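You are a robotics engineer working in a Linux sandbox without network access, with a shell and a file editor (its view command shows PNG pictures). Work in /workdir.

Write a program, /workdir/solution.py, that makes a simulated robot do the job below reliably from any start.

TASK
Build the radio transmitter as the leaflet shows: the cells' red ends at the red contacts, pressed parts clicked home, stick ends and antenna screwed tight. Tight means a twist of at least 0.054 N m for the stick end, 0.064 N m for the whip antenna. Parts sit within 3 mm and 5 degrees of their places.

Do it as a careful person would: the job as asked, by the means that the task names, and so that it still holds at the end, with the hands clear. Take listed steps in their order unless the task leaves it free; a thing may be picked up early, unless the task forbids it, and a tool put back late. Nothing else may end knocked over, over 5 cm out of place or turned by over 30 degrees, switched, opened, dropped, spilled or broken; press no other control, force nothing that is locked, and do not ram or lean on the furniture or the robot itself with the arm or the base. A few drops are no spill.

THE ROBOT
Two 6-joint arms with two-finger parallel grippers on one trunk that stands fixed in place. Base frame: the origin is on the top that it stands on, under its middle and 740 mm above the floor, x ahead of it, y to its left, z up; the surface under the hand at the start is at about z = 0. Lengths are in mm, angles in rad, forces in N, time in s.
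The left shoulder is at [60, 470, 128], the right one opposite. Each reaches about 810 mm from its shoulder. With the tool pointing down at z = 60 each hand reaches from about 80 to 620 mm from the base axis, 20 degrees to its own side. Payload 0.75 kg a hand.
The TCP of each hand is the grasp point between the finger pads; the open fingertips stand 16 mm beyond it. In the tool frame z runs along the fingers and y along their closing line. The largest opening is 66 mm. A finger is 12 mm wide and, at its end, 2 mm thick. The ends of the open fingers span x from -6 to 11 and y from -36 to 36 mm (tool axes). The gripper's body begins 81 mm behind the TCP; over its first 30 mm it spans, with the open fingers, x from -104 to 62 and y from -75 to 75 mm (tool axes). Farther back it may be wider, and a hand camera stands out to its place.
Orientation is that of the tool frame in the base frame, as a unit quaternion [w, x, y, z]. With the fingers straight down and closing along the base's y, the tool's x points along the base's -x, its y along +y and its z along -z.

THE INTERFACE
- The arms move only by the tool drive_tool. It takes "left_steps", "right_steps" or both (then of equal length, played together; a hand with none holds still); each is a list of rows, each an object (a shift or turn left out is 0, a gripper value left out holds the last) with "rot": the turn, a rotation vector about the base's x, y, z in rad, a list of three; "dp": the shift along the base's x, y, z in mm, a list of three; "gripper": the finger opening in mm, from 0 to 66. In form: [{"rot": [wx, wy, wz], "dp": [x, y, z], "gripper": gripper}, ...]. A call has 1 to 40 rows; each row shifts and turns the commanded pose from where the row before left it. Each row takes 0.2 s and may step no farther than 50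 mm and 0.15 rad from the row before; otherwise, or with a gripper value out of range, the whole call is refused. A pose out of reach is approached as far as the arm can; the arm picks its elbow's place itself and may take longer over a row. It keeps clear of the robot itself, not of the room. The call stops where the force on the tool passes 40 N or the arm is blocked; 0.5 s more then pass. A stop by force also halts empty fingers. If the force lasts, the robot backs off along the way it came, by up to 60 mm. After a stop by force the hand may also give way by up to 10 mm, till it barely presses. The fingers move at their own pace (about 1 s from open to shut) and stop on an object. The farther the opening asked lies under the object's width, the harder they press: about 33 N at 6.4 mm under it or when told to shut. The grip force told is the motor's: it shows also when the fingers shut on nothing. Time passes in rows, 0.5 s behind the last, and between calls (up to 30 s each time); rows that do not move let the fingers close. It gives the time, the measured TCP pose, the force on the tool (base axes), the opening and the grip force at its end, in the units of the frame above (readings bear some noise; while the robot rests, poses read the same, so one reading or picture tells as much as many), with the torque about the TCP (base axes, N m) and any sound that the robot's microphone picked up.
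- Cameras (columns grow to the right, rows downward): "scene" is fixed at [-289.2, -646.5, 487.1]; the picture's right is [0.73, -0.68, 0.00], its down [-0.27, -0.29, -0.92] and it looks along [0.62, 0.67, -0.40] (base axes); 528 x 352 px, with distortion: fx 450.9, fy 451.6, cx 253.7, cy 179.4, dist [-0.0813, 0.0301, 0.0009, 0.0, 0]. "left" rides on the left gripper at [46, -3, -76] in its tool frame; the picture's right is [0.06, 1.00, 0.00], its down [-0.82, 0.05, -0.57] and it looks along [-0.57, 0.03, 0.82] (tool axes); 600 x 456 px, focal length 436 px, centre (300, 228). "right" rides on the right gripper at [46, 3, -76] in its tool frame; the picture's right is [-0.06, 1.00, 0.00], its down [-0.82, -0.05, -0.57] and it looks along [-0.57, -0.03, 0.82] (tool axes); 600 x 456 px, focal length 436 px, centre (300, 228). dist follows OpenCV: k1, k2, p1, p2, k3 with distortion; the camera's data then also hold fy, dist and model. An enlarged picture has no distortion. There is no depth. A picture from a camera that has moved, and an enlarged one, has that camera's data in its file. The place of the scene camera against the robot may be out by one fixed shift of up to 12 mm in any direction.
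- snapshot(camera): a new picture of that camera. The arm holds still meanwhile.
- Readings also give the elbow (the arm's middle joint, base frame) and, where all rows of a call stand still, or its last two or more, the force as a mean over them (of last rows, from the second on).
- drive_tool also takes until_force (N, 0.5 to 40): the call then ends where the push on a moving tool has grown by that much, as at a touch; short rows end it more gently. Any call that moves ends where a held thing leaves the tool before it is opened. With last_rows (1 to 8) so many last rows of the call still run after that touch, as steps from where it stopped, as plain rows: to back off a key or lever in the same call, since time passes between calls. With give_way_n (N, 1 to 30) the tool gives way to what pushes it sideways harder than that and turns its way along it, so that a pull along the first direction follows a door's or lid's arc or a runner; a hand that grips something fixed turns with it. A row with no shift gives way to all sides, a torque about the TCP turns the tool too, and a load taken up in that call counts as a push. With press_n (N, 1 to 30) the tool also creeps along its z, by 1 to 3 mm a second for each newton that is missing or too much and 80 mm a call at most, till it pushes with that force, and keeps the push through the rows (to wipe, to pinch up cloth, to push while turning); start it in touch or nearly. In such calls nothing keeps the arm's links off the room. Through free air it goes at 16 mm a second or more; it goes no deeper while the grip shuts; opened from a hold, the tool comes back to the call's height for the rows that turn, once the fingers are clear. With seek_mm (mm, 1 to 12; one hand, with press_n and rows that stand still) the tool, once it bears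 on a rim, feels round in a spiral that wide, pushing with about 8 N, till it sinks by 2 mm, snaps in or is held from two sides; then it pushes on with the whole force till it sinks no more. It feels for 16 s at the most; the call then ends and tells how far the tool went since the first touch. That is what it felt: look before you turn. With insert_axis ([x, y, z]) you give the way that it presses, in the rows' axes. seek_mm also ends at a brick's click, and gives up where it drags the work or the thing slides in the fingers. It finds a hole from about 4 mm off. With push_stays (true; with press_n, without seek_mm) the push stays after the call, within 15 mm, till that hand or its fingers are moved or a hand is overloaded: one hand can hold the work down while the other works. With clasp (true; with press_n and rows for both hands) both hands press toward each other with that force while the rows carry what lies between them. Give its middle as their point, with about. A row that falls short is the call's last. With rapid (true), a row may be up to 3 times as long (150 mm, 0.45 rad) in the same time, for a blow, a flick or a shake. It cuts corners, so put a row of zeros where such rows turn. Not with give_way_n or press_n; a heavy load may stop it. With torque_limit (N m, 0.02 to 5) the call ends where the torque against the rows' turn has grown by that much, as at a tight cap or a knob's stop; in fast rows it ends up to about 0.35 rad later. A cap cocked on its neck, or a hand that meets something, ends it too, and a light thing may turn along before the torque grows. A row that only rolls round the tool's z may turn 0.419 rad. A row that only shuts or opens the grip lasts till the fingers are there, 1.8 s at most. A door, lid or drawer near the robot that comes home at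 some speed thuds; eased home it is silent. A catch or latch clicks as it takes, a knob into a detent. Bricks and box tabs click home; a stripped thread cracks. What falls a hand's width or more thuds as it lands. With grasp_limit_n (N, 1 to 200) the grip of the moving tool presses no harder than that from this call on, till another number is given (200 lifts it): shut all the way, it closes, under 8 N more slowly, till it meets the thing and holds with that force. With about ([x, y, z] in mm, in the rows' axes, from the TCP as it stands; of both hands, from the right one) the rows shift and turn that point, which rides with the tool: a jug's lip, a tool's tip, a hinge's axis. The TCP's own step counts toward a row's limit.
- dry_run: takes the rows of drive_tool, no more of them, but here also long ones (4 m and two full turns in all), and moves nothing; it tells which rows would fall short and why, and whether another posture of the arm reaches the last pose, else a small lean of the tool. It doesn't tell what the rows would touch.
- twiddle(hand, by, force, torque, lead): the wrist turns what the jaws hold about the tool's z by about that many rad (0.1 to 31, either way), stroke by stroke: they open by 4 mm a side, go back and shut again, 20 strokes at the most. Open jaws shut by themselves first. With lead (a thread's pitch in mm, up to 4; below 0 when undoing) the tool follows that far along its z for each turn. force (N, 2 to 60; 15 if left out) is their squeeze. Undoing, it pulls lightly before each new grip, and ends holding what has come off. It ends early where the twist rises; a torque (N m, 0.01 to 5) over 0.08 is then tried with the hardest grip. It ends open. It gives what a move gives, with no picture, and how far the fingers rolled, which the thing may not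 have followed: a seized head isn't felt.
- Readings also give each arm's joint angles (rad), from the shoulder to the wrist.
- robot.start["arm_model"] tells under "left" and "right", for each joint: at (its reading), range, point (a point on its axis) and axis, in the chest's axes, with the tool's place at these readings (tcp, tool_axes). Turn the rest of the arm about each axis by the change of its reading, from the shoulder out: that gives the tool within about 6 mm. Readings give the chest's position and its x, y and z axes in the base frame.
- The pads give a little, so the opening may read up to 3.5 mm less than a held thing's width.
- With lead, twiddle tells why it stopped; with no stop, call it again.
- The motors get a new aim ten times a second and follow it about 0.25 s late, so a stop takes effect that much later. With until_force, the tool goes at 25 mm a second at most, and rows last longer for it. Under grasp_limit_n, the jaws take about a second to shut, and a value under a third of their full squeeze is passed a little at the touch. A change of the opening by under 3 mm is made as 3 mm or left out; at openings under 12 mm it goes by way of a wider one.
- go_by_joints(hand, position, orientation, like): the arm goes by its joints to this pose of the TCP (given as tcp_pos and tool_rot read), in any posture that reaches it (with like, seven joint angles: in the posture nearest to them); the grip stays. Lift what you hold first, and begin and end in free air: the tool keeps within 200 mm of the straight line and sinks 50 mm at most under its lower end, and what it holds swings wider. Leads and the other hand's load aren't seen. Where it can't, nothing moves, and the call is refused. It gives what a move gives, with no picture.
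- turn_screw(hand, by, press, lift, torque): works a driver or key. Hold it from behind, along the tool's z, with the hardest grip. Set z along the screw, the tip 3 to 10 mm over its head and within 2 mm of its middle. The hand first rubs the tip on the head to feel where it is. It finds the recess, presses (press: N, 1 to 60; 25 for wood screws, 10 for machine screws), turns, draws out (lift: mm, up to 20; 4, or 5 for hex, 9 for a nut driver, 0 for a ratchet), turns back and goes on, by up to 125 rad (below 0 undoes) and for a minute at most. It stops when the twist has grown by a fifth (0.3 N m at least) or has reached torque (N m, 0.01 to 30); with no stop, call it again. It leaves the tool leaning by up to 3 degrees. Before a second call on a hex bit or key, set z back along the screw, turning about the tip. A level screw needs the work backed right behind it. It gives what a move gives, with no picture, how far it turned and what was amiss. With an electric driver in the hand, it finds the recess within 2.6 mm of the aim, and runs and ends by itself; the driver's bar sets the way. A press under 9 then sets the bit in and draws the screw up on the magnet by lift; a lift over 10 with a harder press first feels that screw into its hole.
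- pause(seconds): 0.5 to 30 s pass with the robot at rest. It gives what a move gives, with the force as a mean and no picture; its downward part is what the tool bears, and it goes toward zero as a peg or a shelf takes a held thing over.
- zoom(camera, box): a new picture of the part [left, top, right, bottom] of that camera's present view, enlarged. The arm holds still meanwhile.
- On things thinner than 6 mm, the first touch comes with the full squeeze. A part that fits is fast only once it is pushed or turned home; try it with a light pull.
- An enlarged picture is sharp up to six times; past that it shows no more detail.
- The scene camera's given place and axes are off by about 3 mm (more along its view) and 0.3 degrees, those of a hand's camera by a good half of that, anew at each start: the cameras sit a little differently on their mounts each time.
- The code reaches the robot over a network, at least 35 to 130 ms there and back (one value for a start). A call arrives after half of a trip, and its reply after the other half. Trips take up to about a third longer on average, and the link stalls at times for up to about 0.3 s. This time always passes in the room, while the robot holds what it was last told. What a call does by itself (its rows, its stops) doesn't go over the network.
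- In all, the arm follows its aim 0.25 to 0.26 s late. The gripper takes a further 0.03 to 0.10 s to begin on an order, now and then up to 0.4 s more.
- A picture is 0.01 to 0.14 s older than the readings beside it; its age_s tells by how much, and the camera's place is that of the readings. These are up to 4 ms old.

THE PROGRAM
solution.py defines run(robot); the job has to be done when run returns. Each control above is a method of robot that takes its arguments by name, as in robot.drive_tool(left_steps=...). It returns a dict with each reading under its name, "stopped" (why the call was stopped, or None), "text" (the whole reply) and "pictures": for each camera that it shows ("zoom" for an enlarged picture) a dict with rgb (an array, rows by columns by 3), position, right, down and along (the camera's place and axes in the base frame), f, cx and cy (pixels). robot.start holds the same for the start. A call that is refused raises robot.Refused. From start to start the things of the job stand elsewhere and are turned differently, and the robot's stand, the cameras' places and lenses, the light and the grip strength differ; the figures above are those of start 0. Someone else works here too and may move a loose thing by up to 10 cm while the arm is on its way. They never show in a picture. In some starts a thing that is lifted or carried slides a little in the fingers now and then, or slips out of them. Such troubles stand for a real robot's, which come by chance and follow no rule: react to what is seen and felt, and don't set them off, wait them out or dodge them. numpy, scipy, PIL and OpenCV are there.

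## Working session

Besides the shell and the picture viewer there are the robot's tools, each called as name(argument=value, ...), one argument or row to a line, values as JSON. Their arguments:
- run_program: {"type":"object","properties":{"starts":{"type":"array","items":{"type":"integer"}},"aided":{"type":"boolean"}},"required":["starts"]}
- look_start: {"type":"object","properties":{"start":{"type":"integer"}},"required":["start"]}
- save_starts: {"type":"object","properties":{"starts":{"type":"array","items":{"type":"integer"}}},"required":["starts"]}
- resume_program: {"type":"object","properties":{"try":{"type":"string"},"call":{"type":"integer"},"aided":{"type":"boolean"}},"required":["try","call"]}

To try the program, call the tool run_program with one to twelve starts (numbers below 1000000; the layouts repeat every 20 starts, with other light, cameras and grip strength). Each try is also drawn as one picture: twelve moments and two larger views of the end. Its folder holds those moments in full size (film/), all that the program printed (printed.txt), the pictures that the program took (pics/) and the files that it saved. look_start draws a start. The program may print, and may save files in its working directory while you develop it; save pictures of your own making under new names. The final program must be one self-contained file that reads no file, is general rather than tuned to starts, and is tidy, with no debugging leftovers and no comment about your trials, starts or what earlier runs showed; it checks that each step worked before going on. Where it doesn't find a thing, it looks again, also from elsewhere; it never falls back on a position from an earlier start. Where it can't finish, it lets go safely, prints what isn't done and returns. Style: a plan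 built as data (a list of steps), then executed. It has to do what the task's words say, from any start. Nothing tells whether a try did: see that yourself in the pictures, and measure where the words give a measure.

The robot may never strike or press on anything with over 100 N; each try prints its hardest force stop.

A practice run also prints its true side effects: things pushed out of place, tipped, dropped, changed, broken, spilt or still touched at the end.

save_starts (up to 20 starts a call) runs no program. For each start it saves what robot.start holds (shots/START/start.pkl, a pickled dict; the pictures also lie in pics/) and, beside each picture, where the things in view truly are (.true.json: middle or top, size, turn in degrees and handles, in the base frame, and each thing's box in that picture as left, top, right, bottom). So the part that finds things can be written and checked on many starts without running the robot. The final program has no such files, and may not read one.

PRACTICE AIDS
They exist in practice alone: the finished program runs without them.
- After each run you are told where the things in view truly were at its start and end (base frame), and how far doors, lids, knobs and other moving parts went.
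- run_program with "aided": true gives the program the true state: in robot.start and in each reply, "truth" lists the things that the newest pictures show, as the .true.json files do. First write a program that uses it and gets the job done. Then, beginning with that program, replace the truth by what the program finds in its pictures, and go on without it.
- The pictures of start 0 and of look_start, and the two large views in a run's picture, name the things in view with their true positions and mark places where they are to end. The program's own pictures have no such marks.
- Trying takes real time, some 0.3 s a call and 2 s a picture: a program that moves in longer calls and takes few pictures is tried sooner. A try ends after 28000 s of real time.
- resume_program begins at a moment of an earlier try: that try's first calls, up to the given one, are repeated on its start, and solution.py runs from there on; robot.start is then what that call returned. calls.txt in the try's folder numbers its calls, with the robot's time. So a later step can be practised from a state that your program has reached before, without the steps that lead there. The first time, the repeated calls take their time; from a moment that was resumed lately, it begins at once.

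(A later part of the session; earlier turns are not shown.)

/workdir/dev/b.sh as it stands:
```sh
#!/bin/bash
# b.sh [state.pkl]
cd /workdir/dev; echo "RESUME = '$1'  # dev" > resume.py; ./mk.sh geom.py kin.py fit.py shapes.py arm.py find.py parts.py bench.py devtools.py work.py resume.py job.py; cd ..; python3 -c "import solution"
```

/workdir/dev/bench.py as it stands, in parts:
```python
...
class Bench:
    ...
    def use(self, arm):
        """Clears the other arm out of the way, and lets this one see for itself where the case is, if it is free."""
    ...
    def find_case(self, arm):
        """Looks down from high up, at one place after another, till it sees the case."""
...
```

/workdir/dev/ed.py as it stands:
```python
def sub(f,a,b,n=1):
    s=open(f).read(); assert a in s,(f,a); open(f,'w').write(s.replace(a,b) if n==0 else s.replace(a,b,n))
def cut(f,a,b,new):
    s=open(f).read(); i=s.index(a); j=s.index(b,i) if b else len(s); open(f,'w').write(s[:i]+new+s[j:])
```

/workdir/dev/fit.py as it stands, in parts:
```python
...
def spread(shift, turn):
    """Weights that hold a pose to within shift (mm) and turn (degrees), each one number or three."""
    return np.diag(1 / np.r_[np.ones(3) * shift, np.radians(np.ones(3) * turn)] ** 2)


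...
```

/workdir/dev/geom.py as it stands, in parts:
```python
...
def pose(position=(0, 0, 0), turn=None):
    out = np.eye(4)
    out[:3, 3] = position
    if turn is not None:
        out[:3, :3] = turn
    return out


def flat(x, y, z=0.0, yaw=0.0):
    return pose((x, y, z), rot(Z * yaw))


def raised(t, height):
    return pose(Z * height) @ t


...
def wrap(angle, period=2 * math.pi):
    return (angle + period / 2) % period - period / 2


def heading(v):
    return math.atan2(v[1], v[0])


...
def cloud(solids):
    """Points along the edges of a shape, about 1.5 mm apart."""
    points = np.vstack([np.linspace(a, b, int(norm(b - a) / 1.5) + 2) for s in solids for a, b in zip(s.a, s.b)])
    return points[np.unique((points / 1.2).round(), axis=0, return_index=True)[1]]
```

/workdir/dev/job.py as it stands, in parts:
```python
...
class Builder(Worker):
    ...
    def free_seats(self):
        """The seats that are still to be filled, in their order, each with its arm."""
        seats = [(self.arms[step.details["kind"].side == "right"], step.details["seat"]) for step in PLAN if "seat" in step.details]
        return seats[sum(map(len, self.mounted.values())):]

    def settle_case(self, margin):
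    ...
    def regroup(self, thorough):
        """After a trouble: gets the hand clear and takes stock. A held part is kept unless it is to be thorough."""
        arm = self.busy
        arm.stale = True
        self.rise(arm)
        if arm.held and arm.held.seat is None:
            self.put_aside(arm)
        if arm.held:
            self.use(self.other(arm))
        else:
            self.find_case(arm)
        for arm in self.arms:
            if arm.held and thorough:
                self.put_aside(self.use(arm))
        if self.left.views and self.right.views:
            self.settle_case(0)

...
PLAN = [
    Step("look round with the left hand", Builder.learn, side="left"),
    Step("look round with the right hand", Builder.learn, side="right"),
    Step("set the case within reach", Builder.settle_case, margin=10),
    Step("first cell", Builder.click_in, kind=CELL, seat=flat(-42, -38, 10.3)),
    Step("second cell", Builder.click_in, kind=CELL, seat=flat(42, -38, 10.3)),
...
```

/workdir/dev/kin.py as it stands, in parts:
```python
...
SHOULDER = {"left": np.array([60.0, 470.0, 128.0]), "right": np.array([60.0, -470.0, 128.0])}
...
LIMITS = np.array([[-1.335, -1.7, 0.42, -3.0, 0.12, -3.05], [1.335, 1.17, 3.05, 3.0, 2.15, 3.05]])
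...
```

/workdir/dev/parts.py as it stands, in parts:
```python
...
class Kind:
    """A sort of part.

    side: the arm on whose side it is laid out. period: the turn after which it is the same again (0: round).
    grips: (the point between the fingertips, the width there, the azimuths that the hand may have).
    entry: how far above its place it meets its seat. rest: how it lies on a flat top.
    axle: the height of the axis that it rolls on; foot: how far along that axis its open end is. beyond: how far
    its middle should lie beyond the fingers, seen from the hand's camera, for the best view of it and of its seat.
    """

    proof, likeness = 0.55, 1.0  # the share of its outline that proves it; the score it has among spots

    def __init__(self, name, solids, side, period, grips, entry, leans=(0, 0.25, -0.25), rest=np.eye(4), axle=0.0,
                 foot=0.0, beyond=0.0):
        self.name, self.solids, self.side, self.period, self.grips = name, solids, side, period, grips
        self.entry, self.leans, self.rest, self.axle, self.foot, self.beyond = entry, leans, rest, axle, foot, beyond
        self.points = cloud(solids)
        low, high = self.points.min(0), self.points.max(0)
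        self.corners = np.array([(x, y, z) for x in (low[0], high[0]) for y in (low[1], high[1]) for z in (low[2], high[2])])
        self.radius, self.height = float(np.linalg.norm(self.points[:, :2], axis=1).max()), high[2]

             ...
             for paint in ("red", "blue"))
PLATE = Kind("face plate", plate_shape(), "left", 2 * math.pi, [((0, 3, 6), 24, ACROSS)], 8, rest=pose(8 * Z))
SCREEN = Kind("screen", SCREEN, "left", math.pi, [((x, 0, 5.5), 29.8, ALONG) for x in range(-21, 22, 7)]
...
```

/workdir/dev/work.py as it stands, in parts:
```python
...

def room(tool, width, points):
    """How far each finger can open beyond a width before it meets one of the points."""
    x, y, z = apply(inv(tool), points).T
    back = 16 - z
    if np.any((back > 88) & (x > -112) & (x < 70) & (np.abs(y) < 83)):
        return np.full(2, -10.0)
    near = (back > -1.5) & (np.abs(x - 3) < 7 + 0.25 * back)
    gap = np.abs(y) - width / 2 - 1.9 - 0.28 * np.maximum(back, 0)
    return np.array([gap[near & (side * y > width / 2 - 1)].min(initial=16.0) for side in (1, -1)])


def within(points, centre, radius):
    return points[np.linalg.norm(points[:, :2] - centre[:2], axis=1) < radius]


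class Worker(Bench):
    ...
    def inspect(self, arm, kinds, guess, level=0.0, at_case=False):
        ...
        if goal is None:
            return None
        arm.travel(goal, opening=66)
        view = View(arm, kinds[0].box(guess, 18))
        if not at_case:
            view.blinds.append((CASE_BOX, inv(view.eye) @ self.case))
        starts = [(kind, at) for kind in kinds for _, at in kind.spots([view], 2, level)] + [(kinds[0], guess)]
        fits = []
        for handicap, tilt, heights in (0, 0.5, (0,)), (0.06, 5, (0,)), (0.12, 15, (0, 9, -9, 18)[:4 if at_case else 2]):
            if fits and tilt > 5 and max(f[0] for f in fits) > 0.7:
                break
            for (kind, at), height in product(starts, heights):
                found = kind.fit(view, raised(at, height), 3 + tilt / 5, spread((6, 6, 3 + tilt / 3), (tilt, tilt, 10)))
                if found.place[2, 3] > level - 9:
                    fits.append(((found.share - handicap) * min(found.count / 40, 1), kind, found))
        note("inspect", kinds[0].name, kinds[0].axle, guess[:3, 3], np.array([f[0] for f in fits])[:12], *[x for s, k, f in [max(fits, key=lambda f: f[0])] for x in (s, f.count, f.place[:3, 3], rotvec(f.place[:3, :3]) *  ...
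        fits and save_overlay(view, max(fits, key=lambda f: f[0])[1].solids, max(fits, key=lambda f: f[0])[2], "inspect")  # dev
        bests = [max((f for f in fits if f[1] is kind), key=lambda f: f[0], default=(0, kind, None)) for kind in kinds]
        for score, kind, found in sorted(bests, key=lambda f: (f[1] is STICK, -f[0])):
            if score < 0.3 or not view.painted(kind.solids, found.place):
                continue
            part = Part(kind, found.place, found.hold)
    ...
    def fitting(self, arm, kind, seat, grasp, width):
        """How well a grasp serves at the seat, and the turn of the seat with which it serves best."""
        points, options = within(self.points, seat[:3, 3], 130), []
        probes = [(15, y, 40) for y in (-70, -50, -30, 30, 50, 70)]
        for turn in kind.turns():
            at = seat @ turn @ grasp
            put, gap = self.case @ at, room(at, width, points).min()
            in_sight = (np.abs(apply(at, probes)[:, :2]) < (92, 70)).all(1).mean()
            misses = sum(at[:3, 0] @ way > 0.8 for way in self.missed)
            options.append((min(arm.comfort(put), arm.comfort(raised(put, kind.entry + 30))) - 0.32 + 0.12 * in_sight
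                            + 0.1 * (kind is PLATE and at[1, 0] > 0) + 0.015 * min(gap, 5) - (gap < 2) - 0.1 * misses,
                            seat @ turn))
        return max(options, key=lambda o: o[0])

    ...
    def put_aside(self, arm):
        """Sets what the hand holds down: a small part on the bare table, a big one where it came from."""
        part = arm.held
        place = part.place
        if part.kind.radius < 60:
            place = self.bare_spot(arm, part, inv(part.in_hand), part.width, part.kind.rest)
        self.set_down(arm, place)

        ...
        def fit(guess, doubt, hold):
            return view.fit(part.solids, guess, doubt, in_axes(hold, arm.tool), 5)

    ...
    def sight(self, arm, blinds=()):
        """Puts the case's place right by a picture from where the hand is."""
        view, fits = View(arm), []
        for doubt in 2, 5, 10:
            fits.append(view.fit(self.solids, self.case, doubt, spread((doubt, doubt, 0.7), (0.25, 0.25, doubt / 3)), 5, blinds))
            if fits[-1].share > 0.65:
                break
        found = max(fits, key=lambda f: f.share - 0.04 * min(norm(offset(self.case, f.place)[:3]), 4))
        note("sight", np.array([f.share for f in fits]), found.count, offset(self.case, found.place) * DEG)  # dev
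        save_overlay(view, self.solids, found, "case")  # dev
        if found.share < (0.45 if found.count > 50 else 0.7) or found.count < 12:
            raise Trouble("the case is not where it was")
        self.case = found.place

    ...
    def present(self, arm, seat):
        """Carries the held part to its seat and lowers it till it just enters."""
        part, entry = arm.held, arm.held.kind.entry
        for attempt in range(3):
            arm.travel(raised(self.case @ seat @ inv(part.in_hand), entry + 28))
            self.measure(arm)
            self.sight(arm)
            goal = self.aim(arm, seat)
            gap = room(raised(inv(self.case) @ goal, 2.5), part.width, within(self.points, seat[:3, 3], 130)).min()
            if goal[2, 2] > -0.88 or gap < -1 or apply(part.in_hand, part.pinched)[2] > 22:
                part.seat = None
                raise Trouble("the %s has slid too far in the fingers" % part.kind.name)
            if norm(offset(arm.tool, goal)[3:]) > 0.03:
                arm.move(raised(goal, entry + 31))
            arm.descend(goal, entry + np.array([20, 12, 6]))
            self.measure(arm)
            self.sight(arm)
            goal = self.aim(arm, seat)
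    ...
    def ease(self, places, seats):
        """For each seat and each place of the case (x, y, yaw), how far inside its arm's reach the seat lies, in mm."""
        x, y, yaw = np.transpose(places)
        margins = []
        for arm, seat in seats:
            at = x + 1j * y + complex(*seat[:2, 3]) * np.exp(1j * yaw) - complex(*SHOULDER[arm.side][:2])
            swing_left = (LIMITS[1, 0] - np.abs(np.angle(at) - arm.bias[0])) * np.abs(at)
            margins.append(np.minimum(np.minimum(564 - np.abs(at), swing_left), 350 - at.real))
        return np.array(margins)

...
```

```bash
cd /workdir/dev; python3 - <<'E'
from ed import *
sub('work.py','''def room(tool, width, points):
    """How far each finger can open beyond a width before it meets one of the points."""''','''def room(tool, width, points, slack=2.0):
    """How far each finger can open beyond a width before it meets one of the points, or passes within slack of it."""''')
sub('work.py','''(np.abs(x - 3) < 7 + 0.25 * back)''','''(np.abs(x - 3) < 5 + slack + 0.25 * back)''')
sub('work.py','''within(self.points, seat[:3, 3], 130)).min()
            if goal[2, 2]''','''within(self.points, seat[:3, 3], 130), 0).min()
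            if goal[2, 2]''')
sub('work.py','''        if found.share < (0.45 if found.count > 50 else 0.7) or found.count < 12:''','''        if found.share < 0.33 + 7 / max(found.count, 1):''')
sub('work.py','''+ 0.1 * (kind is PLATE and at[1, 0] > 0) + 0.015''','''- 0.2 * (at[:3, 0] @ kind.facing < 0) + 0.015''')
sub('work.py','''        for arm, seat in seats:
            at = x + 1j * y + complex(*seat[:2, 3]) * np.exp(1j * yaw) - complex(*SHOULDER[arm.side][:2])
            swing_left = (LIMITS[1, 0] - np.abs(np.angle(at) - arm.bias[0])) * np.abs(at)
            margins.append(np.minimum(np.minimum(564 - np.abs(at), swing_left), 350 - at.real))
''','''        for arm, kind, seat in seats:
            at = x + 1j * y + complex(*seat[:2, 3]) * np.exp(1j * yaw) - complex(*SHOULDER[arm.side][:2])
            swing_left = (LIMITS[1, 0] - np.abs(np.angle(at) - arm.bias[0])) * np.abs(at)
            roll = np.abs(wrap(heading(-kind.facing) + yaw - np.angle(at))) * kind.facing.any()
            roll_left = 150 * (LIMITS[1, 5] - abs(arm.bias[5]) - roll)
            margins.append(np.min([564 - np.abs(at), swing_left, roll_left, 350 - at.real], axis=0))
''')
sub('job.py','''        """The seats that are still to be filled, in their order, each with its arm."""
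        seats = [(self.arms[step.details["kind"].side == "right"], step.details["seat"]) for step in PLAN if "seat" in step.details]
        return seats[sum(map(len, self.mounted.values())):]
''','''        """What is still to be mounted, in its order: (arm, kind, seat)."""
        steps = [step.details for step in PLAN if "seat" in step.details][sum(map(len, self.mounted.values())):]
        return [(self.arms[step["kind"].side == "right"], step["kind"], step["seat"]) for step in steps]
''')
sub('job.py','''                self.put_aside(self.use(arm))
        if self.left.views''','''                self.put_aside(self.use(arm))
                self.find_case(arm)
        if self.left.views''')
sub('parts.py','''    its middle should lie beyond the fingers, seen from the hand's camera, for the best view of it and of its seat.
''','''    its middle should lie beyond the fingers, seen from the hand's camera, for the best view of it and of its seat.
    facing: the side of the case where that camera should be, if the part hides the case from elsewhere.
''')
sub('parts.py','''                 foot=0.0, beyond=0.0):''','''                 foot=0.0, beyond=0.0, facing=np.zeros(3)):''')
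sub('parts.py','''        self.points = cloud(solids)
''','''        self.facing, self.points = facing, cloud(solids)
''')
sub('parts.py','''8, rest=pose(8 * Z))''','''8, rest=pose(8 * Z), facing=Y)''')
sub('work.py','''        for handicap, tilt, heights in (0, 0.5, (0,)), (0.06, 5, (0,)), (0.12, 15, (0, 9, -9, 18)[:4 if at_case else 2]):
            if fits and tilt > 5 and max(f[0] for f in fits) > 0.7:
                break
            for (kind, at), height in product(starts, heights):
                found = kind.fit(view, raised(at, height), 3 + tilt / 5, spread((6, 6, 3 + tilt / 3), (tilt, tilt, 10)))
''','''        for stage, (handicap, tilt, shifts) in enumerate([
                (0, 0.5, [flat(0, 0)]), (0.06, 5, [flat(0, 0)]),
                (0, 0.5, [flat(0, 0, 0, yaw) for yaw in (-0.6, -0.3, 0.3, 0.6) if kinds[0].period]),
                (0.12, 15, [flat(0, 0, height) for height in (0, 9, -9, 18)[:4 if at_case else 2]])]):
            if stage > 1 and max((f[0] for f in fits), default=0) > 0.7:
                break
            for (kind, at), shift in product(starts, shifts):
                found = kind.fit(view, at @ shift, 3 + tilt / 5, spread((6, 6, 3 + tilt / 3), (tilt, tilt, 10)))
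''')
E
grep -n "def wrap" -A3 geom.py; grep -n "def heading" -A3 geom.py; grep -n "def grip_turn" -A6 kin.py
```

```text
72:def wrap(angle, period=2 * math.pi):
73-    return (angle + period / 2) % period - period / 2
74-
75-
76:def heading(v):
77-    return math.atan2(v[1], v[0])
78-
79-
50:def grip_turn(azimuth, lean=0.0):
51-    """A tool pointing down, its camera toward azimuth; lean swings the fingertips to the camera's side."""
52-    return rot(Z * (azimuth - math.pi)) @ rot(Y * lean) @ np.diag([-1.0, 1.0, -1.0])
```

```bash
cd /workdir/dev; python3 - <<'E'
from ed import *
sub('work.py','''- 0.2 * (at[:3, 0] @ kind.facing < 0)''','''- 0.15 * (at[:3, 0] @ kind.facing < 0)''')
E
./b.sh /workdir/runs/050_start89/state_8.pkl; cat >> ../solution.py <<'E'
PLAN[10:] = []  # dev
E
cd ..; python3 -c "import solution"
```

```text
(no output)
```

resume_program(
  try="050_start89",
  call=340,
)

```text
start 89: the program ran to its end; ended at 571 s after 127 calls; force stops 0; side effects: none; picture: runs/051_start89/film.png
truly, at the start (base frame, mm): transmitter case middle [307.0, -17.0, 22.0], turned -5.0 degrees; red gimbal middle [371.0, -166.0, 28.0], turned -78.0 degrees; blue gimbal middle [388.0, -244.0, 28.0], turned -78.0 degrees; face plate middle [310.0, 242.0, 19.0], turned -110.0 degrees; screen middle [208.0, 302.0, 12.0], turned -107.0 degrees; radio module middle [184.0, 240.0, 14.0], turned -1.0 degrees; trim knob middle [228.0, -209.0, 13.0], turned 95.0 degrees; round cell middle [171.0, -213.0, 9.0], turned -70.0 degrees; stick end middle [324.0, -235.0, 12.0], turned -132.0 degrees; trim knob middle [315.0, -185.0, 13.0], turned 142.0 degrees; whip antenna middle [403.0, -309.0, 40.0], turned -78.0 degrees; gimbal tray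 middle [317.0, -246.0, 8.0], turned -78.0 degrees; face plate tray middle [270.0, 237.0, 7.0], turned -107.0 degrees; transmitter leaflet middle [575.0, 10.0, 133.0], turned -89.0 degrees
truly, at the end (base frame, mm): transmitter case middle [240.0, 4.0, 22.0], turned 169.0 degrees; red gimbal middle [284.0, -25.0, 28.0], turned -11.0 degrees; blue gimbal middle [187.0, -6.0, 28.0], turned -11.0 degrees; face plate middle [240.0, 4.0, 36.0], turned 169.0 degrees; screen middle [246.0, 39.0, 39.0], turned -11.0 degrees; stick end middle [307.0, -118.0, 6.0], turned -79.0 degrees; trim knob middle [228.0, -209.0, 13.0], turned 95.0 degrees; stick end middle [325.0, -237.0, 11.0], turned -44.0 degrees; trim knob middle [315.0, -185.0, 13.0], turned 142.0 degrees; whip antenna middle [403.0, -309.0, 40.0], turned -78.0 degrees; gimbal tray middle [317.0, -246.0, 8.0], turned -78.0 degrees; face plate tray middle [270.0, 237.0, 7.0], turned -107.0 degrees
the transmitter is built
```

```bash
cd /workdir; dev/S.sh 051 | cut -c1-900; grep "^sight\|^choose" runs/051*/log.txt
```

```text
## /workdir/runs/051_start89

face plate r0 c0 s0 MB 220: {case ease -16.13 [250.96 -25.58 -0.09] -159.32} {case goal [235. 5. 170.01] 60.37 30.0} H(7. 7.|0.68) {align right [-0.05 3.12 -0.01] [0.01 -0.02] 1.76 [-0.34 -0.11 -0.19 2.} I(1.0 @305,243,15) C(0.32/0.34) H(7. 7.|0.92) h0.89 h0.84 P1.12* set0.98(1.4,0°) 
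screen r172 c11 s524.5 MB 341: I(0.99 @202,303,5) C(0.38/0.36) H(4. 4.|0.91) h0.83 h0.69 P-0.67* set0.69(0.8,0°) 
end r245 c14 s570.6:
choose 0.32 24 [ 0.   -3.87 20.76] [-0.    0.97  0.25] [1. 0. 0.] pick alone 0.34
sight [0.66] 178 [ 0.13  0.03 -1.44  0.09 -0.07 -0.02]
sight [0.69] 215 [ 0.07 -0.24 -0.08 -0.   -0.03 -0.06]
sight [0.72] 182 [ 0.08  0.33 -0.    0.01  0.06  0.15]
choose 0.38 58 [ 0.  -3.  21.5] [-0.  1.  0.] [1. 0. 0.] pick alone 0.36
sight [1.] 140 [-0.18  0.26  0.85  0.06 -0.01  0.15]
sight [0.96] 117 [-0.1  -0.05  0.24  0.   -0.    0.04]
sight [0.91] 186 [ 0.07  0.01 -0.04  0.02 -0.04  0.03]
```

```bash
cd /workdir; dev/b.sh
```

```text
(no output)
```

run_program(
  starts=[81,82,83,86,88,90,97,98,99,100],
)

```text
start 81: the program ran to its end; ended at 1131 s after 879 calls; force stops 0; side effects: none; picture: runs/052_start81/film.png
truly, at the start (base frame, mm): transmitter case middle [235.0, -2.0, 22.0], turned -127.0 degrees; red gimbal middle [364.0, -188.0, 28.0], turned -91.0 degrees; blue gimbal middle [362.0, -268.0, 28.0], turned -91.0 degrees; face plate middle [300.0, 261.0, 19.0], turned -85.0 degrees; screen middle [183.0, 295.0, 12.0], turned -85.0 degrees; radio module middle [206.0, 190.0, 14.0], turned -130.0 degrees; stick end middle [294.0, -174.0, 16.0], turned -91.0 degrees; trim knob middle [275.0, -312.0, 13.0], turned -26.0 degrees; round cell middle [191.0, -277.0, 15.0], turned -80.0 degrees; stick end middle [262.0, -207.0, 12.0], turned 73.0 degrees; trim knob middle [431.0, -348.0, 8.0], turned 24.0 degrees; round cell middle [208.0, -353.0, 18.0], turned 31.0 degrees; whip antenna middle [361.0, -334.0, 40.0], turned -91.0 degrees; transmitter leaflet middle [537.0, -95.0, 133.0], turned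 -88.0 degrees; gimbal tray middle [293.0, -252.0, 8.0], turned -91.0 degrees; face plate tray middle [265.0, 257.0, 7.0], turned -85.0 degrees
truly, at the end (base frame, mm): transmitter case middle [258.0, -20.0, 22.0], turned -180.0 degrees; red gimbal middle [307.0, -41.0, 28.0], turned 0.0 degrees; blue gimbal middle [208.0, -41.0, 28.0], turned 1.0 degrees; face plate middle [258.0, -20.0, 36.0], turned 180.0 degrees; screen middle [258.0, 16.0, 39.0], turned 0.0 degrees; stick end middle [307.0, -41.0, 52.0], turned -132.0 degrees; trim knob middle [184.0, -75.0, 43.0], turned 43.0 degrees; stick end middle [208.0, -41.0, 52.0], turned 180.0 degrees; trim knob middle [332.0, -74.0, 43.0], turned -43.0 degrees; whip antenna middle [258.0, -74.0, 71.0], turned -104.0 degrees; face plate tray middle [265.0, 257.0, 7.0], turned -85.0 degrees; gimbal tray middle [288.0, -256.0, 8.0], turned -91.0 degrees
the transmitter is built

start 82: the program ran to its end; ended at 1038 s after 862 calls; force stops 0; side effects: none; picture: runs/052_start82/film.png
truly, at the start (base frame, mm): transmitter case middle [202.0, -57.0, 22.0], turned -34.0 degrees; red gimbal middle [341.0, -202.0, 28.0], turned -78.0 degrees; blue gimbal middle [357.0, -280.0, 28.0], turned -78.0 degrees; face plate middle [304.0, 304.0, 18.0], turned 36.0 degrees; screen middle [183.0, 196.0, 12.0], turned 123.0 degrees; radio module middle [223.0, 120.0, 14.0], turned 164.0 degrees; stick end middle [328.0, -166.0, 11.0], turned -85.0 degrees; trim knob middle [430.0, -425.0, 8.0], turned 95.0 degrees; round cell middle [183.0, -214.0, 15.0], turned -132.0 degrees; stick end middle [244.0, -192.0, 11.0], turned -6.0 degrees; trim knob middle [256.0, -338.0, 13.0], turned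 59.0 degrees; round cell middle [202.0, -356.0, 14.0], turned -68.0 degrees; whip antenna middle [371.0, -344.0, 40.0], turned -78.0 degrees; gimbal tray middle [286.0, -281.0, 8.0], turned -78.0 degrees; transmitter leaflet middle [557.0, -12.0, 133.0], turned -91.0 degrees; face plate tray middle [274.0, 212.0, 7.0], turned -76.0 degrees
truly, at the end (base frame, mm): transmitter case middle [260.0, -26.0, 22.0], turned -179.0 degrees; red gimbal middle [310.0, -44.0, 28.0], turned 2.0 degrees; blue gimbal middle [210.0, -48.0, 28.0], turned 1.0 degrees; face plate middle [260.0, -26.0, 36.0], turned -178.0 degrees; screen middle [259.0, 10.0, 39.0], turned -178.0 degrees; stick end middle [310.0, -44.0, 52.0], turned 2.0 degrees; trim knob middle [187.0, -82.0, 43.0], turned -175.0 degrees; stick end middle [210.0, -48.0, 52.0], turned -155.0 degrees; trim knob middle [335.0, -78.0, 43.0], turned 87.0 degrees; whip antenna middle [261.0, -80.0, 71.0], turned -79.0 degrees; gimbal tray middle [282.0, -283.0, 8.0], turned -78.0 degrees; face plate tray middle [274.0, 212.0, 7.0], turned -76.0 degrees
the transmitter is built

start 83: the program ran to its end; ended at 984 s after 846 calls; force stops 0; side effects: none; picture: runs/052_start83/film.png
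truly, at the start (base frame, mm): transmitter case middle [340.0, 18.0, 22.0], turned -111.0 degrees; red gimbal middle [372.0, -186.0, 28.0], turned -90.0 degrees; blue gimbal middle [289.0, -328.0, 28.0], turned -78.0 degrees; face plate middle [322.0, 282.0, 19.0], turned -104.0 degrees; screen middle [223.0, 354.0, 12.0], turned -104.0 degrees; radio module middle [195.0, 293.0, 14.0], turned -38.0 degrees; stick end middle [268.0, -179.0, 12.0], turned 109.0 degrees; trim knob middle [299.0, -120.0, 8.0], turned -11.0 degrees; round cell middle [203.0, -178.0, 15.0], turned 76.0 degrees; stick end middle [302.0, -222.0, 16.0], turned -90.0 degrees; trim knob middle [165.0, -366.0, 8.0], turned -44.0 degrees; round cell middle [161.0, -272.0, 9.0], turned -90.0 degrees; whip antenna middle [372.0, -332.0, 40.0], turned -90.0 degrees; transmitter leaflet middle [561.0, 34.0, 133.0], turned -94.0 degrees; gimbal tray middle [302.0, -252.0, 8.0], turned -90.0 degrees; face plate tray middle [287.0, 291.0, 7.0], turned -104.0 degrees
truly, at the end (base frame, mm): transmitter case middle [248.0, -18.0, 22.0], turned -171.0 degrees; red gimbal middle [300.0, -31.0, 28.0], turned 9.0 degrees; blue gimbal middle [202.0, -45.0, 28.0], turned -82.0 degrees; face plate middle [248.0, -18.0, 36.0], turned -172.0 degrees; screen middle [243.0, 18.0, 39.0], turned -172.0 degrees; stick end middle [300.0, -31.0, 52.0], turned -16.0 degrees; trim knob middle [329.0, -60.0, 43.0], turned 34.0 degrees; stick end middle [202.0, -45.0, 52.0], turned -58.0 degrees; trim knob middle [183.0, -83.0, 43.0], turned -81.0 degrees; whip antenna middle [256.0, -71.0, 71.0], turned -173.0 degrees; face plate tray middle [287.0, 291.0, 7.0], turned -104.0 degrees; gimbal tray middle [295.0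, -257.0, 8.0], turned -90.0 degrees
the transmitter is built

start 86: the program ran to its end; ended at 1051 s after 879 calls; force stops 0; side effects: none; picture: runs/052_start86/film.png
truly, at the start (base frame, mm): transmitter case middle [342.0, 9.0, 22.0], turned -104.0 degrees; red gimbal middle [362.0, -174.0, 28.0], turned -88.0 degrees; blue gimbal middle [315.0, -329.0, 28.0], turned -89.0 degrees; face plate middle [357.0, 364.0, 20.0], turned -96.0 degrees; screen middle [240.0, 323.0, 12.0], turned -90.0 degrees; radio module middle [282.0, 197.0, 14.0], turned -23.0 degrees; stick end middle [319.0, -163.0, 11.0], turned -95.0 degrees; stick end middle [335.0, -254.0, 11.0], turned 151.0 degrees; trim knob middle [394.0, -372.0, 8.0], turned -38.0 degrees; round cell middle [238.0, -332.0, 14.0], turned 30.0 degrees; whip antenna middle [366.0, -319.0, 40.0], turned -89.0 degrees; gimbal tray middle [294.0, -241.0, 8.0], turned -88.0 degrees; transmitter leaflet middle [566.0, 62.0, 133.0], turned -88.0 degrees; face plate tray middle [318.0, 277.0, 7.0], turned -90.0 degrees
truly, at the end (base frame, mm): transmitter case middle [250.0, -24.0, 22.0], turned 180.0 degrees; red gimbal middle [299.0, -44.0, 28.0], turned 90.0 degrees; blue gimbal middle [199.0, -44.0, 28.0], turned 0.0 degrees; face plate middle [250.0, -24.0, 36.0], turned 180.0 degrees; screen middle [250.0, 12.0, 39.0], turned 0.0 degrees; stick end middle [299.0, -44.0, 52.0], turned 138.0 degrees; stick end middle [199.0, -44.0, 52.0], turned -177.0 degrees; trim knob middle [323.0, -78.0, 43.0], turned -174.0 degrees; whip antenna middle [249.0, -78.0, 71.0], turned 179.0 degrees; face plate tray middle [318.0, 277.0, 7.0], turned -90.0 degrees; gimbal tray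 middle [291.0, -244.0, 8.0], turned -90.0 degrees
the transmitter is built

start 88: the program ran to its end; ended at 1076 s after 911 calls; force stops 0; side effects: none; picture: runs/052_start88/film.png
truly, at the start (base frame, mm): transmitter case middle [265.0, 18.0, 22.0], turned -73.0 degrees; red gimbal middle [370.0, -179.0, 28.0], turned -90.0 degrees; blue gimbal middle [377.0, -250.0, 28.0], turned -139.0 degrees; face plate middle [352.0, 331.0, 20.0], turned 161.0 degrees; screen middle [198.0, 319.0, 12.0], turned -115.0 degrees; radio module middle [217.0, 202.0, 14.0], turned 55.0 degrees; stick end middle [228.0, -118.0, 6.0], turned 97.0 degrees; trim knob middle [203.0, -157.0, 13.0], turned 13.0 degrees; round cell middle [227.0, -193.0, 19.0], turned -90.0 degrees; stick end middle [258.0, -231.0, 12.0], turned -120.0 degrees; trim knob middle [270.0, -187.0, 13.0], turned 10.0 degrees; round cell middle [108.0, -267.0, 9.0], turned 90.0 degrees; whip antenna middle [370.0, -325.0, 40.0], turned -90.0 degrees; gimbal tray middle [300.0, -245.0, 8.0], turned -90.0 degrees; transmitter leaflet middle [549.0, -79.0, 133.0], turned -90.0 degrees; face plate tray middle [285.0, 278.0, 7.0], turned -98.0 degrees
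truly, at the end (base frame, mm): transmitter case middle [273.0, -22.0, 22.0], turned 170.0 degrees; red gimbal middle [319.0, -50.0, 28.0], turned -10.0 degrees; blue gimbal middle [221.0, -33.0, 28.0], turned 80.0 degrees; face plate middle [273.0, -22.0, 36.0], turned 170.0 degrees; screen middle [279.0, 13.0, 39.0], turned -10.0 degrees; stick end middle [221.0, -33.0, 52.0], turned -29.0 degrees; trim knob middle [191.0, -63.0, 43.0], turned 4.0 degrees; stick end middle [319.0, -50.0, 52.0], turned 148.0 degrees; trim knob middle [337.0, -88.0, 43.0], turned -24.0 degrees; whip antenna middle [264.0, -75.0, 71.0], turned -32.0 degrees; face plate tray middle [284.0, 278.0, 7.0], turned -98.0 degrees; gimbal tray middle [298.0, -247.0, 8.0], turned -91.0 degrees
second cell: the cell has slid too far in the fingers
screen: the screen slipped out of the fingers
the transmitter is built

start 90: the program ran to its end; ended at 1099 s after 881 calls; force stops 0; side effects: none; picture: runs/052_start90/film.png
truly, at the start (base frame, mm): transmitter case middle [246.0, 11.0, 22.0], turned -85.0 degrees; red gimbal middle [333.0, -194.0, 28.0], turned 165.0 degrees; blue gimbal middle [320.0, -259.0, 28.0], turned -90.0 degrees; face plate middle [285.0, 254.0, 19.0], turned -96.0 degrees; screen middle [176.0, 310.0, 12.0], turned -96.0 degrees; radio module middle [174.0, 182.0, 14.0], turned -60.0 degrees; stick end middle [250.0, -167.0, 16.0], turned -90.0 degrees; trim knob middle [313.0, -373.0, 8.0], turned 116.0 degrees; round cell middle [219.0, -115.0, 9.0], turned -1.0 degrees; stick end middle [250.0, -215.0, 16.0], turned -90.0 degrees; trim knob middle [350.0, -316.0, 13.0], turned -5.0 degrees; whip antenna middle [320.0, -325.0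, 40.0], turned -90.0 degrees; transmitter leaflet middle [502.0, 4.0, 133.0], turned -89.0 degrees; gimbal tray middle [250.0, -245.0, 8.0], turned -90.0 degrees; face plate tray middle [249.0, 258.0, 7.0], turned -96.0 degrees
truly, at the end (base frame, mm): transmitter case middle [242.0, -5.0, 22.0], turned 91.0 degrees; red gimbal middle [223.0, -55.0, 28.0], turned -89.0 degrees; blue gimbal middle [221.0, 45.0, 28.0], turned -179.0 degrees; face plate middle [242.0, -5.0, 36.0], turned 91.0 degrees; screen middle [278.0, -4.0, 39.0], turned -90.0 degrees; stick end middle [221.0, 45.0, 52.0], turned -43.0 degrees; trim knob middle [189.0, -79.0, 43.0], turned 159.0 degrees; stick end middle [223.0, -55.0, 52.0], turned -110.0 degrees; trim knob middle [187.0, 69.0, 43.0], turned 170.0 degrees; whip antenna middle [188.0, -5.0, 71.0], turned 0.0 degrees; face plate tray middle [249.0, 258.0, 7.0], turned -96.0 degrees; gimbal tray middle [244.0, -252.0, 8.0], turned -90.0 degrees
the transmitter is built

start 97: the program ran to its end; ended at 994 s after 822 calls; force stops 0; side effects: none; picture: runs/052_start97/film.png
truly, at the start (base frame, mm): transmitter case middle [267.0, 16.0, 22.0], turned -170.0 degrees; red gimbal middle [370.0, -179.0, 28.0], turned -90.0 degrees; blue gimbal middle [304.0, -265.0, 28.0], turned 28.0 degrees; face plate middle [332.0, 284.0, 19.0], turned -81.0 degrees; radio module middle [229.0, 188.0, 14.0], turned 46.0 degrees; stick end middle [306.0, -124.0, 6.0], turned -90.0 degrees; trim knob middle [264.0, -347.0, 13.0], turned 12.0 degrees; round cell middle [243.0, -184.0, 14.0], turned -146.0 degrees; stick end middle [300.0, -215.0, 16.0], turned -90.0 degrees; trim knob middle [408.0,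 -290.0, 13.0], turned 136.0 degrees; round cell middle [203.0, -322.0, 17.0], turned 62.0 degrees; whip antenna middle [370.0, -325.0, 40.0], turned -90.0 degrees; gimbal tray middle [300.0, -245.0, 8.0], turned -90.0 degrees; transmitter leaflet middle [563.0, 72.0, 133.0], turned -89.0 degrees; face plate tray middle [297.0, 278.0, 7.0], turned -81.0 degrees
truly, at the end (base frame, mm): transmitter case middle [246.0, -25.0, 22.0], turned -180.0 degrees; red gimbal middle [296.0, -46.0, 28.0], turned 0.0 degrees; blue gimbal middle [196.0, -46.0, 28.0], turned 91.0 degrees; face plate middle [246.0, -25.0, 36.0], turned -180.0 degrees; screen middle [246.0, 11.0, 39.0], turned 0.0 degrees; stick end middle [196.0, -46.0, 52.0], turned 23.0 degrees; trim knob middle [320.0, -79.0, 43.0], turned 111.0 degrees; stick end middle [296.0, -46.0, 52.0], turned 89.0 degrees; trim knob middle [172.0, -80.0, 43.0], turned -179.0 degrees; whip antenna middle [246.0, -79.0, 71.0], turned -23.0 degrees; face plate tray middle [297.0, 278.0, 7.0], turned -81.0 degrees; gimbal tray middle [293.0, -251.0, 8.0], turned -90.0 degrees
the transmitter is built

start 98: the program ran to its end; ended at 962 s after 804 calls; force stops 0; side effects: none; picture: runs/052_start98/film.png
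truly, at the start (base frame, mm): transmitter case middle [219.0, 1.0, 22.0], turned -31.0 degrees; red gimbal middle [301.0, -273.0, 28.0], turned 113.0 degrees; blue gimbal middle [384.0, -251.0, 28.0], turned -88.0 degrees; face plate middle [345.0, 298.0, 20.0], turned 173.0 degrees; radio module middle [189.0, 156.0, 14.0], turned 20.0 degrees; stick end middle [311.0, -162.0, 16.0], turned -88.0 degrees; round cell middle [167.0, -189.0, 9.0], turned 95.0 degrees; stick end middle [275.0, -212.0, 12.0], turned 24.0 degrees; trim knob middle [171.0, -362.0, 8.0], turned -111.0 degrees; round cell middle [209.0, -246.0, 19.0], turned 20.0 degrees; whip antenna middle [386.0, -317.0, 40.0], turned -88.0 degrees; gimbal tray middle [313.0, -240.0, 8.0], turned -88.0 degrees; transmitter leaflet middle [554.0, -27.0, 133.0], turned -91.0 degrees; face plate tray middle [280.0, 242.0, 7.0], turned -89.0 degrees
truly, at the end (base frame, mm): transmitter case middle [248.0, -28.0, 22.0], turned 177.0 degrees; red gimbal middle [297.0, -50.0, 28.0], turned 177.0 degrees; blue gimbal middle [198.0, -46.0, 28.0], turned 88.0 degrees; face plate middle [248.0, -28.0, 36.0], turned 178.0 degrees; screen middle [250.0, 8.0, 39.0], turned -2.0 degrees; stick end middle [198.0, -46.0, 52.0], turned -65.0 degrees; trim knob middle [172.0, -79.0, 43.0], turned 177.0 degrees; whip antenna middle [246.0, -82.0, 71.0], turned 178.0 degrees; face plate tray middle [280.0, 242.0, 7.0], turned -89.0 degrees; gimbal tray middle [308.0, -245.0, 8.0], turned -88.0 degrees
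the transmitter is built

start 99: the program ran to its end; ended at 1049 s after 856 calls; force stops 0; side effects: none; picture: runs/052_start99/film.png
truly, at the start (base frame, mm): transmitter case middle [375.0, -8.0, 22.0], turned 164.0 degrees; red gimbal middle [415.0, -196.0, 28.0], turned -85.0 degrees; blue gimbal middle [421.0, -276.0, 28.0], turned -85.0 degrees; face plate middle [373.0, 225.0, 19.0], turned -99.0 degrees; screen middle [267.0, 288.0, 12.0], turned -99.0 degrees; radio module middle [255.0, 194.0, 14.0], turned -99.0 degrees; stick end middle [362.0, -194.0, 11.0], turned -101.0 degrees; trim knob middle [336.0, -302.0, 13.0], turned -35.0 degrees; round cell middle [240.0, -194.0, 18.0], turned 130.0 degrees; stick end middle [340.0, -225.0, 11.0], turned -55.0 degrees; round cell middle [272.0, -424.0, 9.0], turned -175.0 degrees; whip antenna middle [427.0, -341.0, 40.0], turned -85.0 degrees; gimbal tray middle [350.0, -268.0, 8.0], turned -85.0 degrees; face plate tray middle [337.0, 231.0, 7.0], turned -99.0 degrees; transmitter leaflet middle [606.0, -78.0, 133.0], turned -89.0 degrees
truly, at the end (base frame, mm): transmitter case middle [251.0, -26.0, 22.0], turned 177.0 degrees; red gimbal middle [299.0, -49.0, 28.0], turned 176.0 degrees; blue gimbal middle [200.0, -43.0, 28.0], turned 88.0 degrees; face plate middle [251.0, -26.0, 36.0], turned 177.0 degrees; screen middle [253.0, 10.0, 39.0], turned -3.0 degrees; stick end middle [299.0, -49.0, 52.0], turned -49.0 degrees; trim knob middle [174.0, -76.0, 43.0], turned 25.0 degrees; stick end middle [200.0, -43.0, 52.0], turned -70.0 degrees; trim knob middle [321.0, -84.0, 43.0], turned -136.0 degrees; whip antenna middle [248.0, -80.0, 71.0], turned -42.0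 degrees; gimbal tray middle [347.0, -268.0, 8.0], turned -86.0 degrees; face plate tray middle [337.0, 231.0, 7.0], turned -99.0 degrees
radio module: the radio module has moved
the transmitter is built

start 100: the program ran to its end; ended at 1056 s after 890 calls; force stops 1, the hardest at 40 N; side effects: none; picture: runs/052_start100/film.png
truly, at the start (base frame, mm): transmitter case middle [273.0, 32.0, 22.0], turned 84.0 degrees; red gimbal middle [395.0, -198.0, 28.0], turned -90.0 degrees; blue gimbal middle [318.0, -327.0, 28.0], turned 140.0 degrees; face plate middle [303.0, 302.0, 19.0], turned -74.0 degrees; screen middle [181.0, 314.0, 12.0], turned -74.0 degrees; radio module middle [225.0, 193.0, 14.0], turned 120.0 degrees; stick end middle [325.0, -185.0, 16.0], turned -90.0 degrees; trim knob middle [238.0, -260.0, 13.0], turned 175.0 degrees; round cell middle [169.0, -177.0, 9.0], turned 76.0 degrees; stick end middle [341.0, -228.0, 12.0], turned -171.0 degrees; trim knob middle [433.0, -356.0, 13.0], turned -27.0 degrees; whip antenna middle [395.0, -344.0, 40.0], turned -90.0 degrees; gimbal tray middle [325.0, -263.0, 8.0], turned -90.0 degrees; transmitter leaflet middle [562.0, -17.0, 133.0], turned -90.0 degrees; face plate tray middle [268.0, 292.0, 7.0], turned -74.0 degrees
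truly, at the end (base frame, mm): transmitter case middle [249.0, -31.0, 22.0], turned 90.0 degrees; red gimbal middle [230.0, -82.0, 28.0], turned 0.0 degrees; blue gimbal middle [229.0, 18.0, 28.0], turned -90.0 degrees; face plate middle [249.0, -31.0, 36.0], turned 91.0 degrees; screen middle [285.0, -30.0, 39.0], turned 91.0 degrees; stick end middle [229.0, 18.0, 52.0], turned 0.0 degrees; trim knob middle [196.0, -105.0, 43.0], turned -160.0 degrees; stick end middle [230.0, -82.0, 52.0], turned -21.0 degrees; trim knob middle [195.0, 43.0, 43.0], turned 111.0 degrees; whip antenna middle [195.0, -31.0, 71.0], turned 54.0 degrees; face plate tray middle [268.0, 292.0, 7.0], turned -74.0 degrees; gimbal tray middle [319.0, -268.0, 8.0], turned -90.0 degrees
second cell: the cell doesn't click home
the transmitter is built
```

```bash
cd /workdir; dev/S.sh 052 | grep "^##\|!!\|P[3-9]\.\|P1[0-9]\|short\|<left left\|<right right" | sed 's/<right stopped in row[^>]*torque[^>]*>//g' | cut -c1-900
```

```text
## /workdir/runs/052_start100
second cell r230 c15 s153.2 MB 294: I(0.99 @175,-175,-2) C(0.32/0.29) H(7. 7.|0.99) h0.75 h0.87 P-5.02 <right stopped in row 2 (right hand): the force on the tool passed its limit at 40 N (the readings are fro> !!second cell the cell doesn't click home!! I(0.74 @297,20,20) C(0.38/0.35) H(6.6 7.|0.76) h0.62 s0.71[-2.16, -3.75] h0.59 P2.7* set0.89(0.6,2°) 
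## /workdir/runs/052_start81
## /workdir/runs/052_start82
## /workdir/runs/052_start83
second trim knob r789 c45 s500.7 MB 339: I(0.79 @163,-364,1) {holed -0.01} C(0.14/0.18) H(7. 7.|0.84) h0.64 h0.62 P7.41 h0.62 h0.66 P-0.41* set0.72(0.3,0°) 
## /workdir/runs/052_start86
## /workdir/runs/052_start88
second cell r231 c15 s158.9 MB 294: I(0.98 @105,-267,-2) C(0.12/0.12) H(7. 7.|0.97) <right right hand out of reach, approached as far as the arm can: row 1 (row 1: the arm would meet the rob> <right right hand out of reach, approached as far as the arm can: row 1 (row 1: the arm would meet the rob> h0.77 !!second cell the cell has slid too far in the fingers!! {spot 0.68 [384. -432. 0.]} I(1.0 @386,-434,-2) C(0.31/0.36) H(7. 7.|0.99) h0.77 h0.73 P-0.33* set0.78(0.2,1°) 
red gimbal r437 c32 s297.4 MB 308: I(0.86 @368,-183,5) C(0.38/0.34) H(7. 7.|0.9) h0.78 h0.67 P7.03 h0.79 h0.64 P-0.97 set0.74(0.6,1°) 
screen r678 c46 s455.4 MB 339: I(1.0 @203,317,5) C(0.42/0.34) H(4. 4.|0.99) <left stopped in row 10 (left hand): the held thing left the tool; the commanded pose is now the measured > !!screen the screen slipped out of the fingers!! I(0.87 @286,15,35) C(0.43/0.36) H(4. 4.|0.82) h0.98 h0.95 P-1.15* set0.83(0.4,2°) 
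## /workdir/runs/052_start90
second stick end r1169 c68 s810.8 MB 342: I(0.87 @250,-172,4) {holed -0.04} {side 0.69 0.73 [249.62 -172.13 4.54] [-0.05 -0.12 -0.5]} C(0.31/0.36) H(7. 7.|0.64) h0.78 h0.83 P5.27 h0.85 h0.85 P0.94 set0.8(0.6,0°) set0.68(0.7,0°) 
## /workdir/runs/052_start97
## /workdir/runs/052_start98
## /workdir/runs/052_start99
radio module r268 c19 s187.7 MB 294: I(0.72 @257,192,4) C(0.36/0.36) H(7. 7.|0.17) !!radio module the radio module has moved!! I(1.0 @246,164,4) C(0.36/0.36) H(5.7 7.|0.96) h0.93 h1.0 P-2.0* set0.78(0.5,2°) 
```

```bash
cd /workdir; ls; ls dev; cat dev/b.sh dev/mk.sh; wc -l dev/*.py solution.py
```

```text
dev
pics
runs
shots
solution.py
start0
tab.py
L.sh
S.sh
T.sh
arm.py
b.sh
ba0.py
base.py
bench.py
cams0.pkl
case_par.pkl
case_par2.pkl
dbg.py
devtools.py
dq_006_start0_left.pkl
dq_006_start0_right.pkl
dq_006_start1_left.pkl
dq_006_start1_right.pkl
dq_006_start8_left.pkl
dq_006_start8_right.pkl
dry2.pkl
dry2.py
e1.py
e10.py
e11.py
e2.py
e3.py
e4.py
e5.py
e6.py
e7.py
e8.py
e9.py
ed.py
find.py
fit.py
flip_test.py
geom.py
job.py
k1.pkl
k1.py
k2.py
k3.py
k4.py
k5.py
k6.py
k7.py
kin.py
kin0.py
ly0.pkl
ly1.pkl
m_case.py
m_case2.py
m_finger.py
m_finger2.py
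m_parts.py
mk.sh
old
old2
parts.py
plot.py
resume.py
shapes.py
sheet.py
t2.py
t3.py
t4.py
t5.py
t_case.py
t_cr.py
t_hole.py
t_ly.py
t_ly2.py
t_ly3.py
t_mod.py
t_parts.py
t_scr.py
t_stick.py
t_stick2.py
t_stick3.py
t_stick4.py
t_stick5.py
ut.py
work.py
#!/bin/bash
# b.sh [state.pkl]
cd /workdir/dev; echo "RESUME = '$1'  # dev" > resume.py; ./mk.sh geom.py kin.py fit.py shapes.py arm.py find.py parts.py bench.py devtools.py work.py resume.py job.py; cd ..; python3 -c "import solution"
#!/bin/bash
# joins modules into solution.py
cd /workdir/dev; cat "$@" | grep -v -E '^from (geom|fit|kin|arm|shapes|find|bench|parts|job|work) import' > ../solution.py
   286 dev/arm.py
    54 dev/ba0.py
    39 dev/base.py
   124 dev/bench.py
    55 dev/dbg.py
    41 dev/devtools.py
    17 dev/dry2.py
    33 dev/e1.py
    15 dev/e10.py
    15 dev/e11.py
    80 dev/e2.py
    15 dev/e3.py
    17 dev/e4.py
    33 dev/e5.py
    15 dev/e6.py
    28 dev/e7.py
    15 dev/e8.py
    35 dev/e9.py
     4 dev/ed.py
   207 dev/find.py
   178 dev/fit.py
    16 dev/flip_test.py
   174 dev/geom.py
   296 dev/job.py
    21 dev/k1.py
    35 dev/k2.py
    29 dev/k3.py
    34 dev/k4.py
    11 dev/k5.py
    22 dev/k6.py
     8 dev/k7.py
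    52 dev/kin.py
    19 dev/kin0.py
    37 dev/m_case.py
    11 dev/m_case2.py
    19 dev/m_finger.py
    14 dev/m_finger2.py
    56 dev/m_parts.py
   131 dev/parts.py
     7 dev/plot.py
     1 dev/resume.py
    68 dev/shapes.py
     7 dev/sheet.py
     6 dev/t2.py
    24 dev/t3.py
     5 dev/t4.py
    11 dev/t5.py
    19 dev/t_case.py
    10 dev/t_cr.py
    29 dev/t_hole.py
    25 dev/t_ly.py
     9 dev/t_ly2.py
    19 dev/t_ly3.py
    26 dev/t_mod.py
    13 dev/t_parts.py
    26 dev/t_scr.py
    19 dev/t_stick.py
    17 dev/t_stick2.py
    18 dev/t_stick3.py
    16 dev/t_stick4.py
    18 dev/t_stick5.py
    12 dev/ut.py
   502 dev/work.py
  2049 solution.py
  5247 total
```

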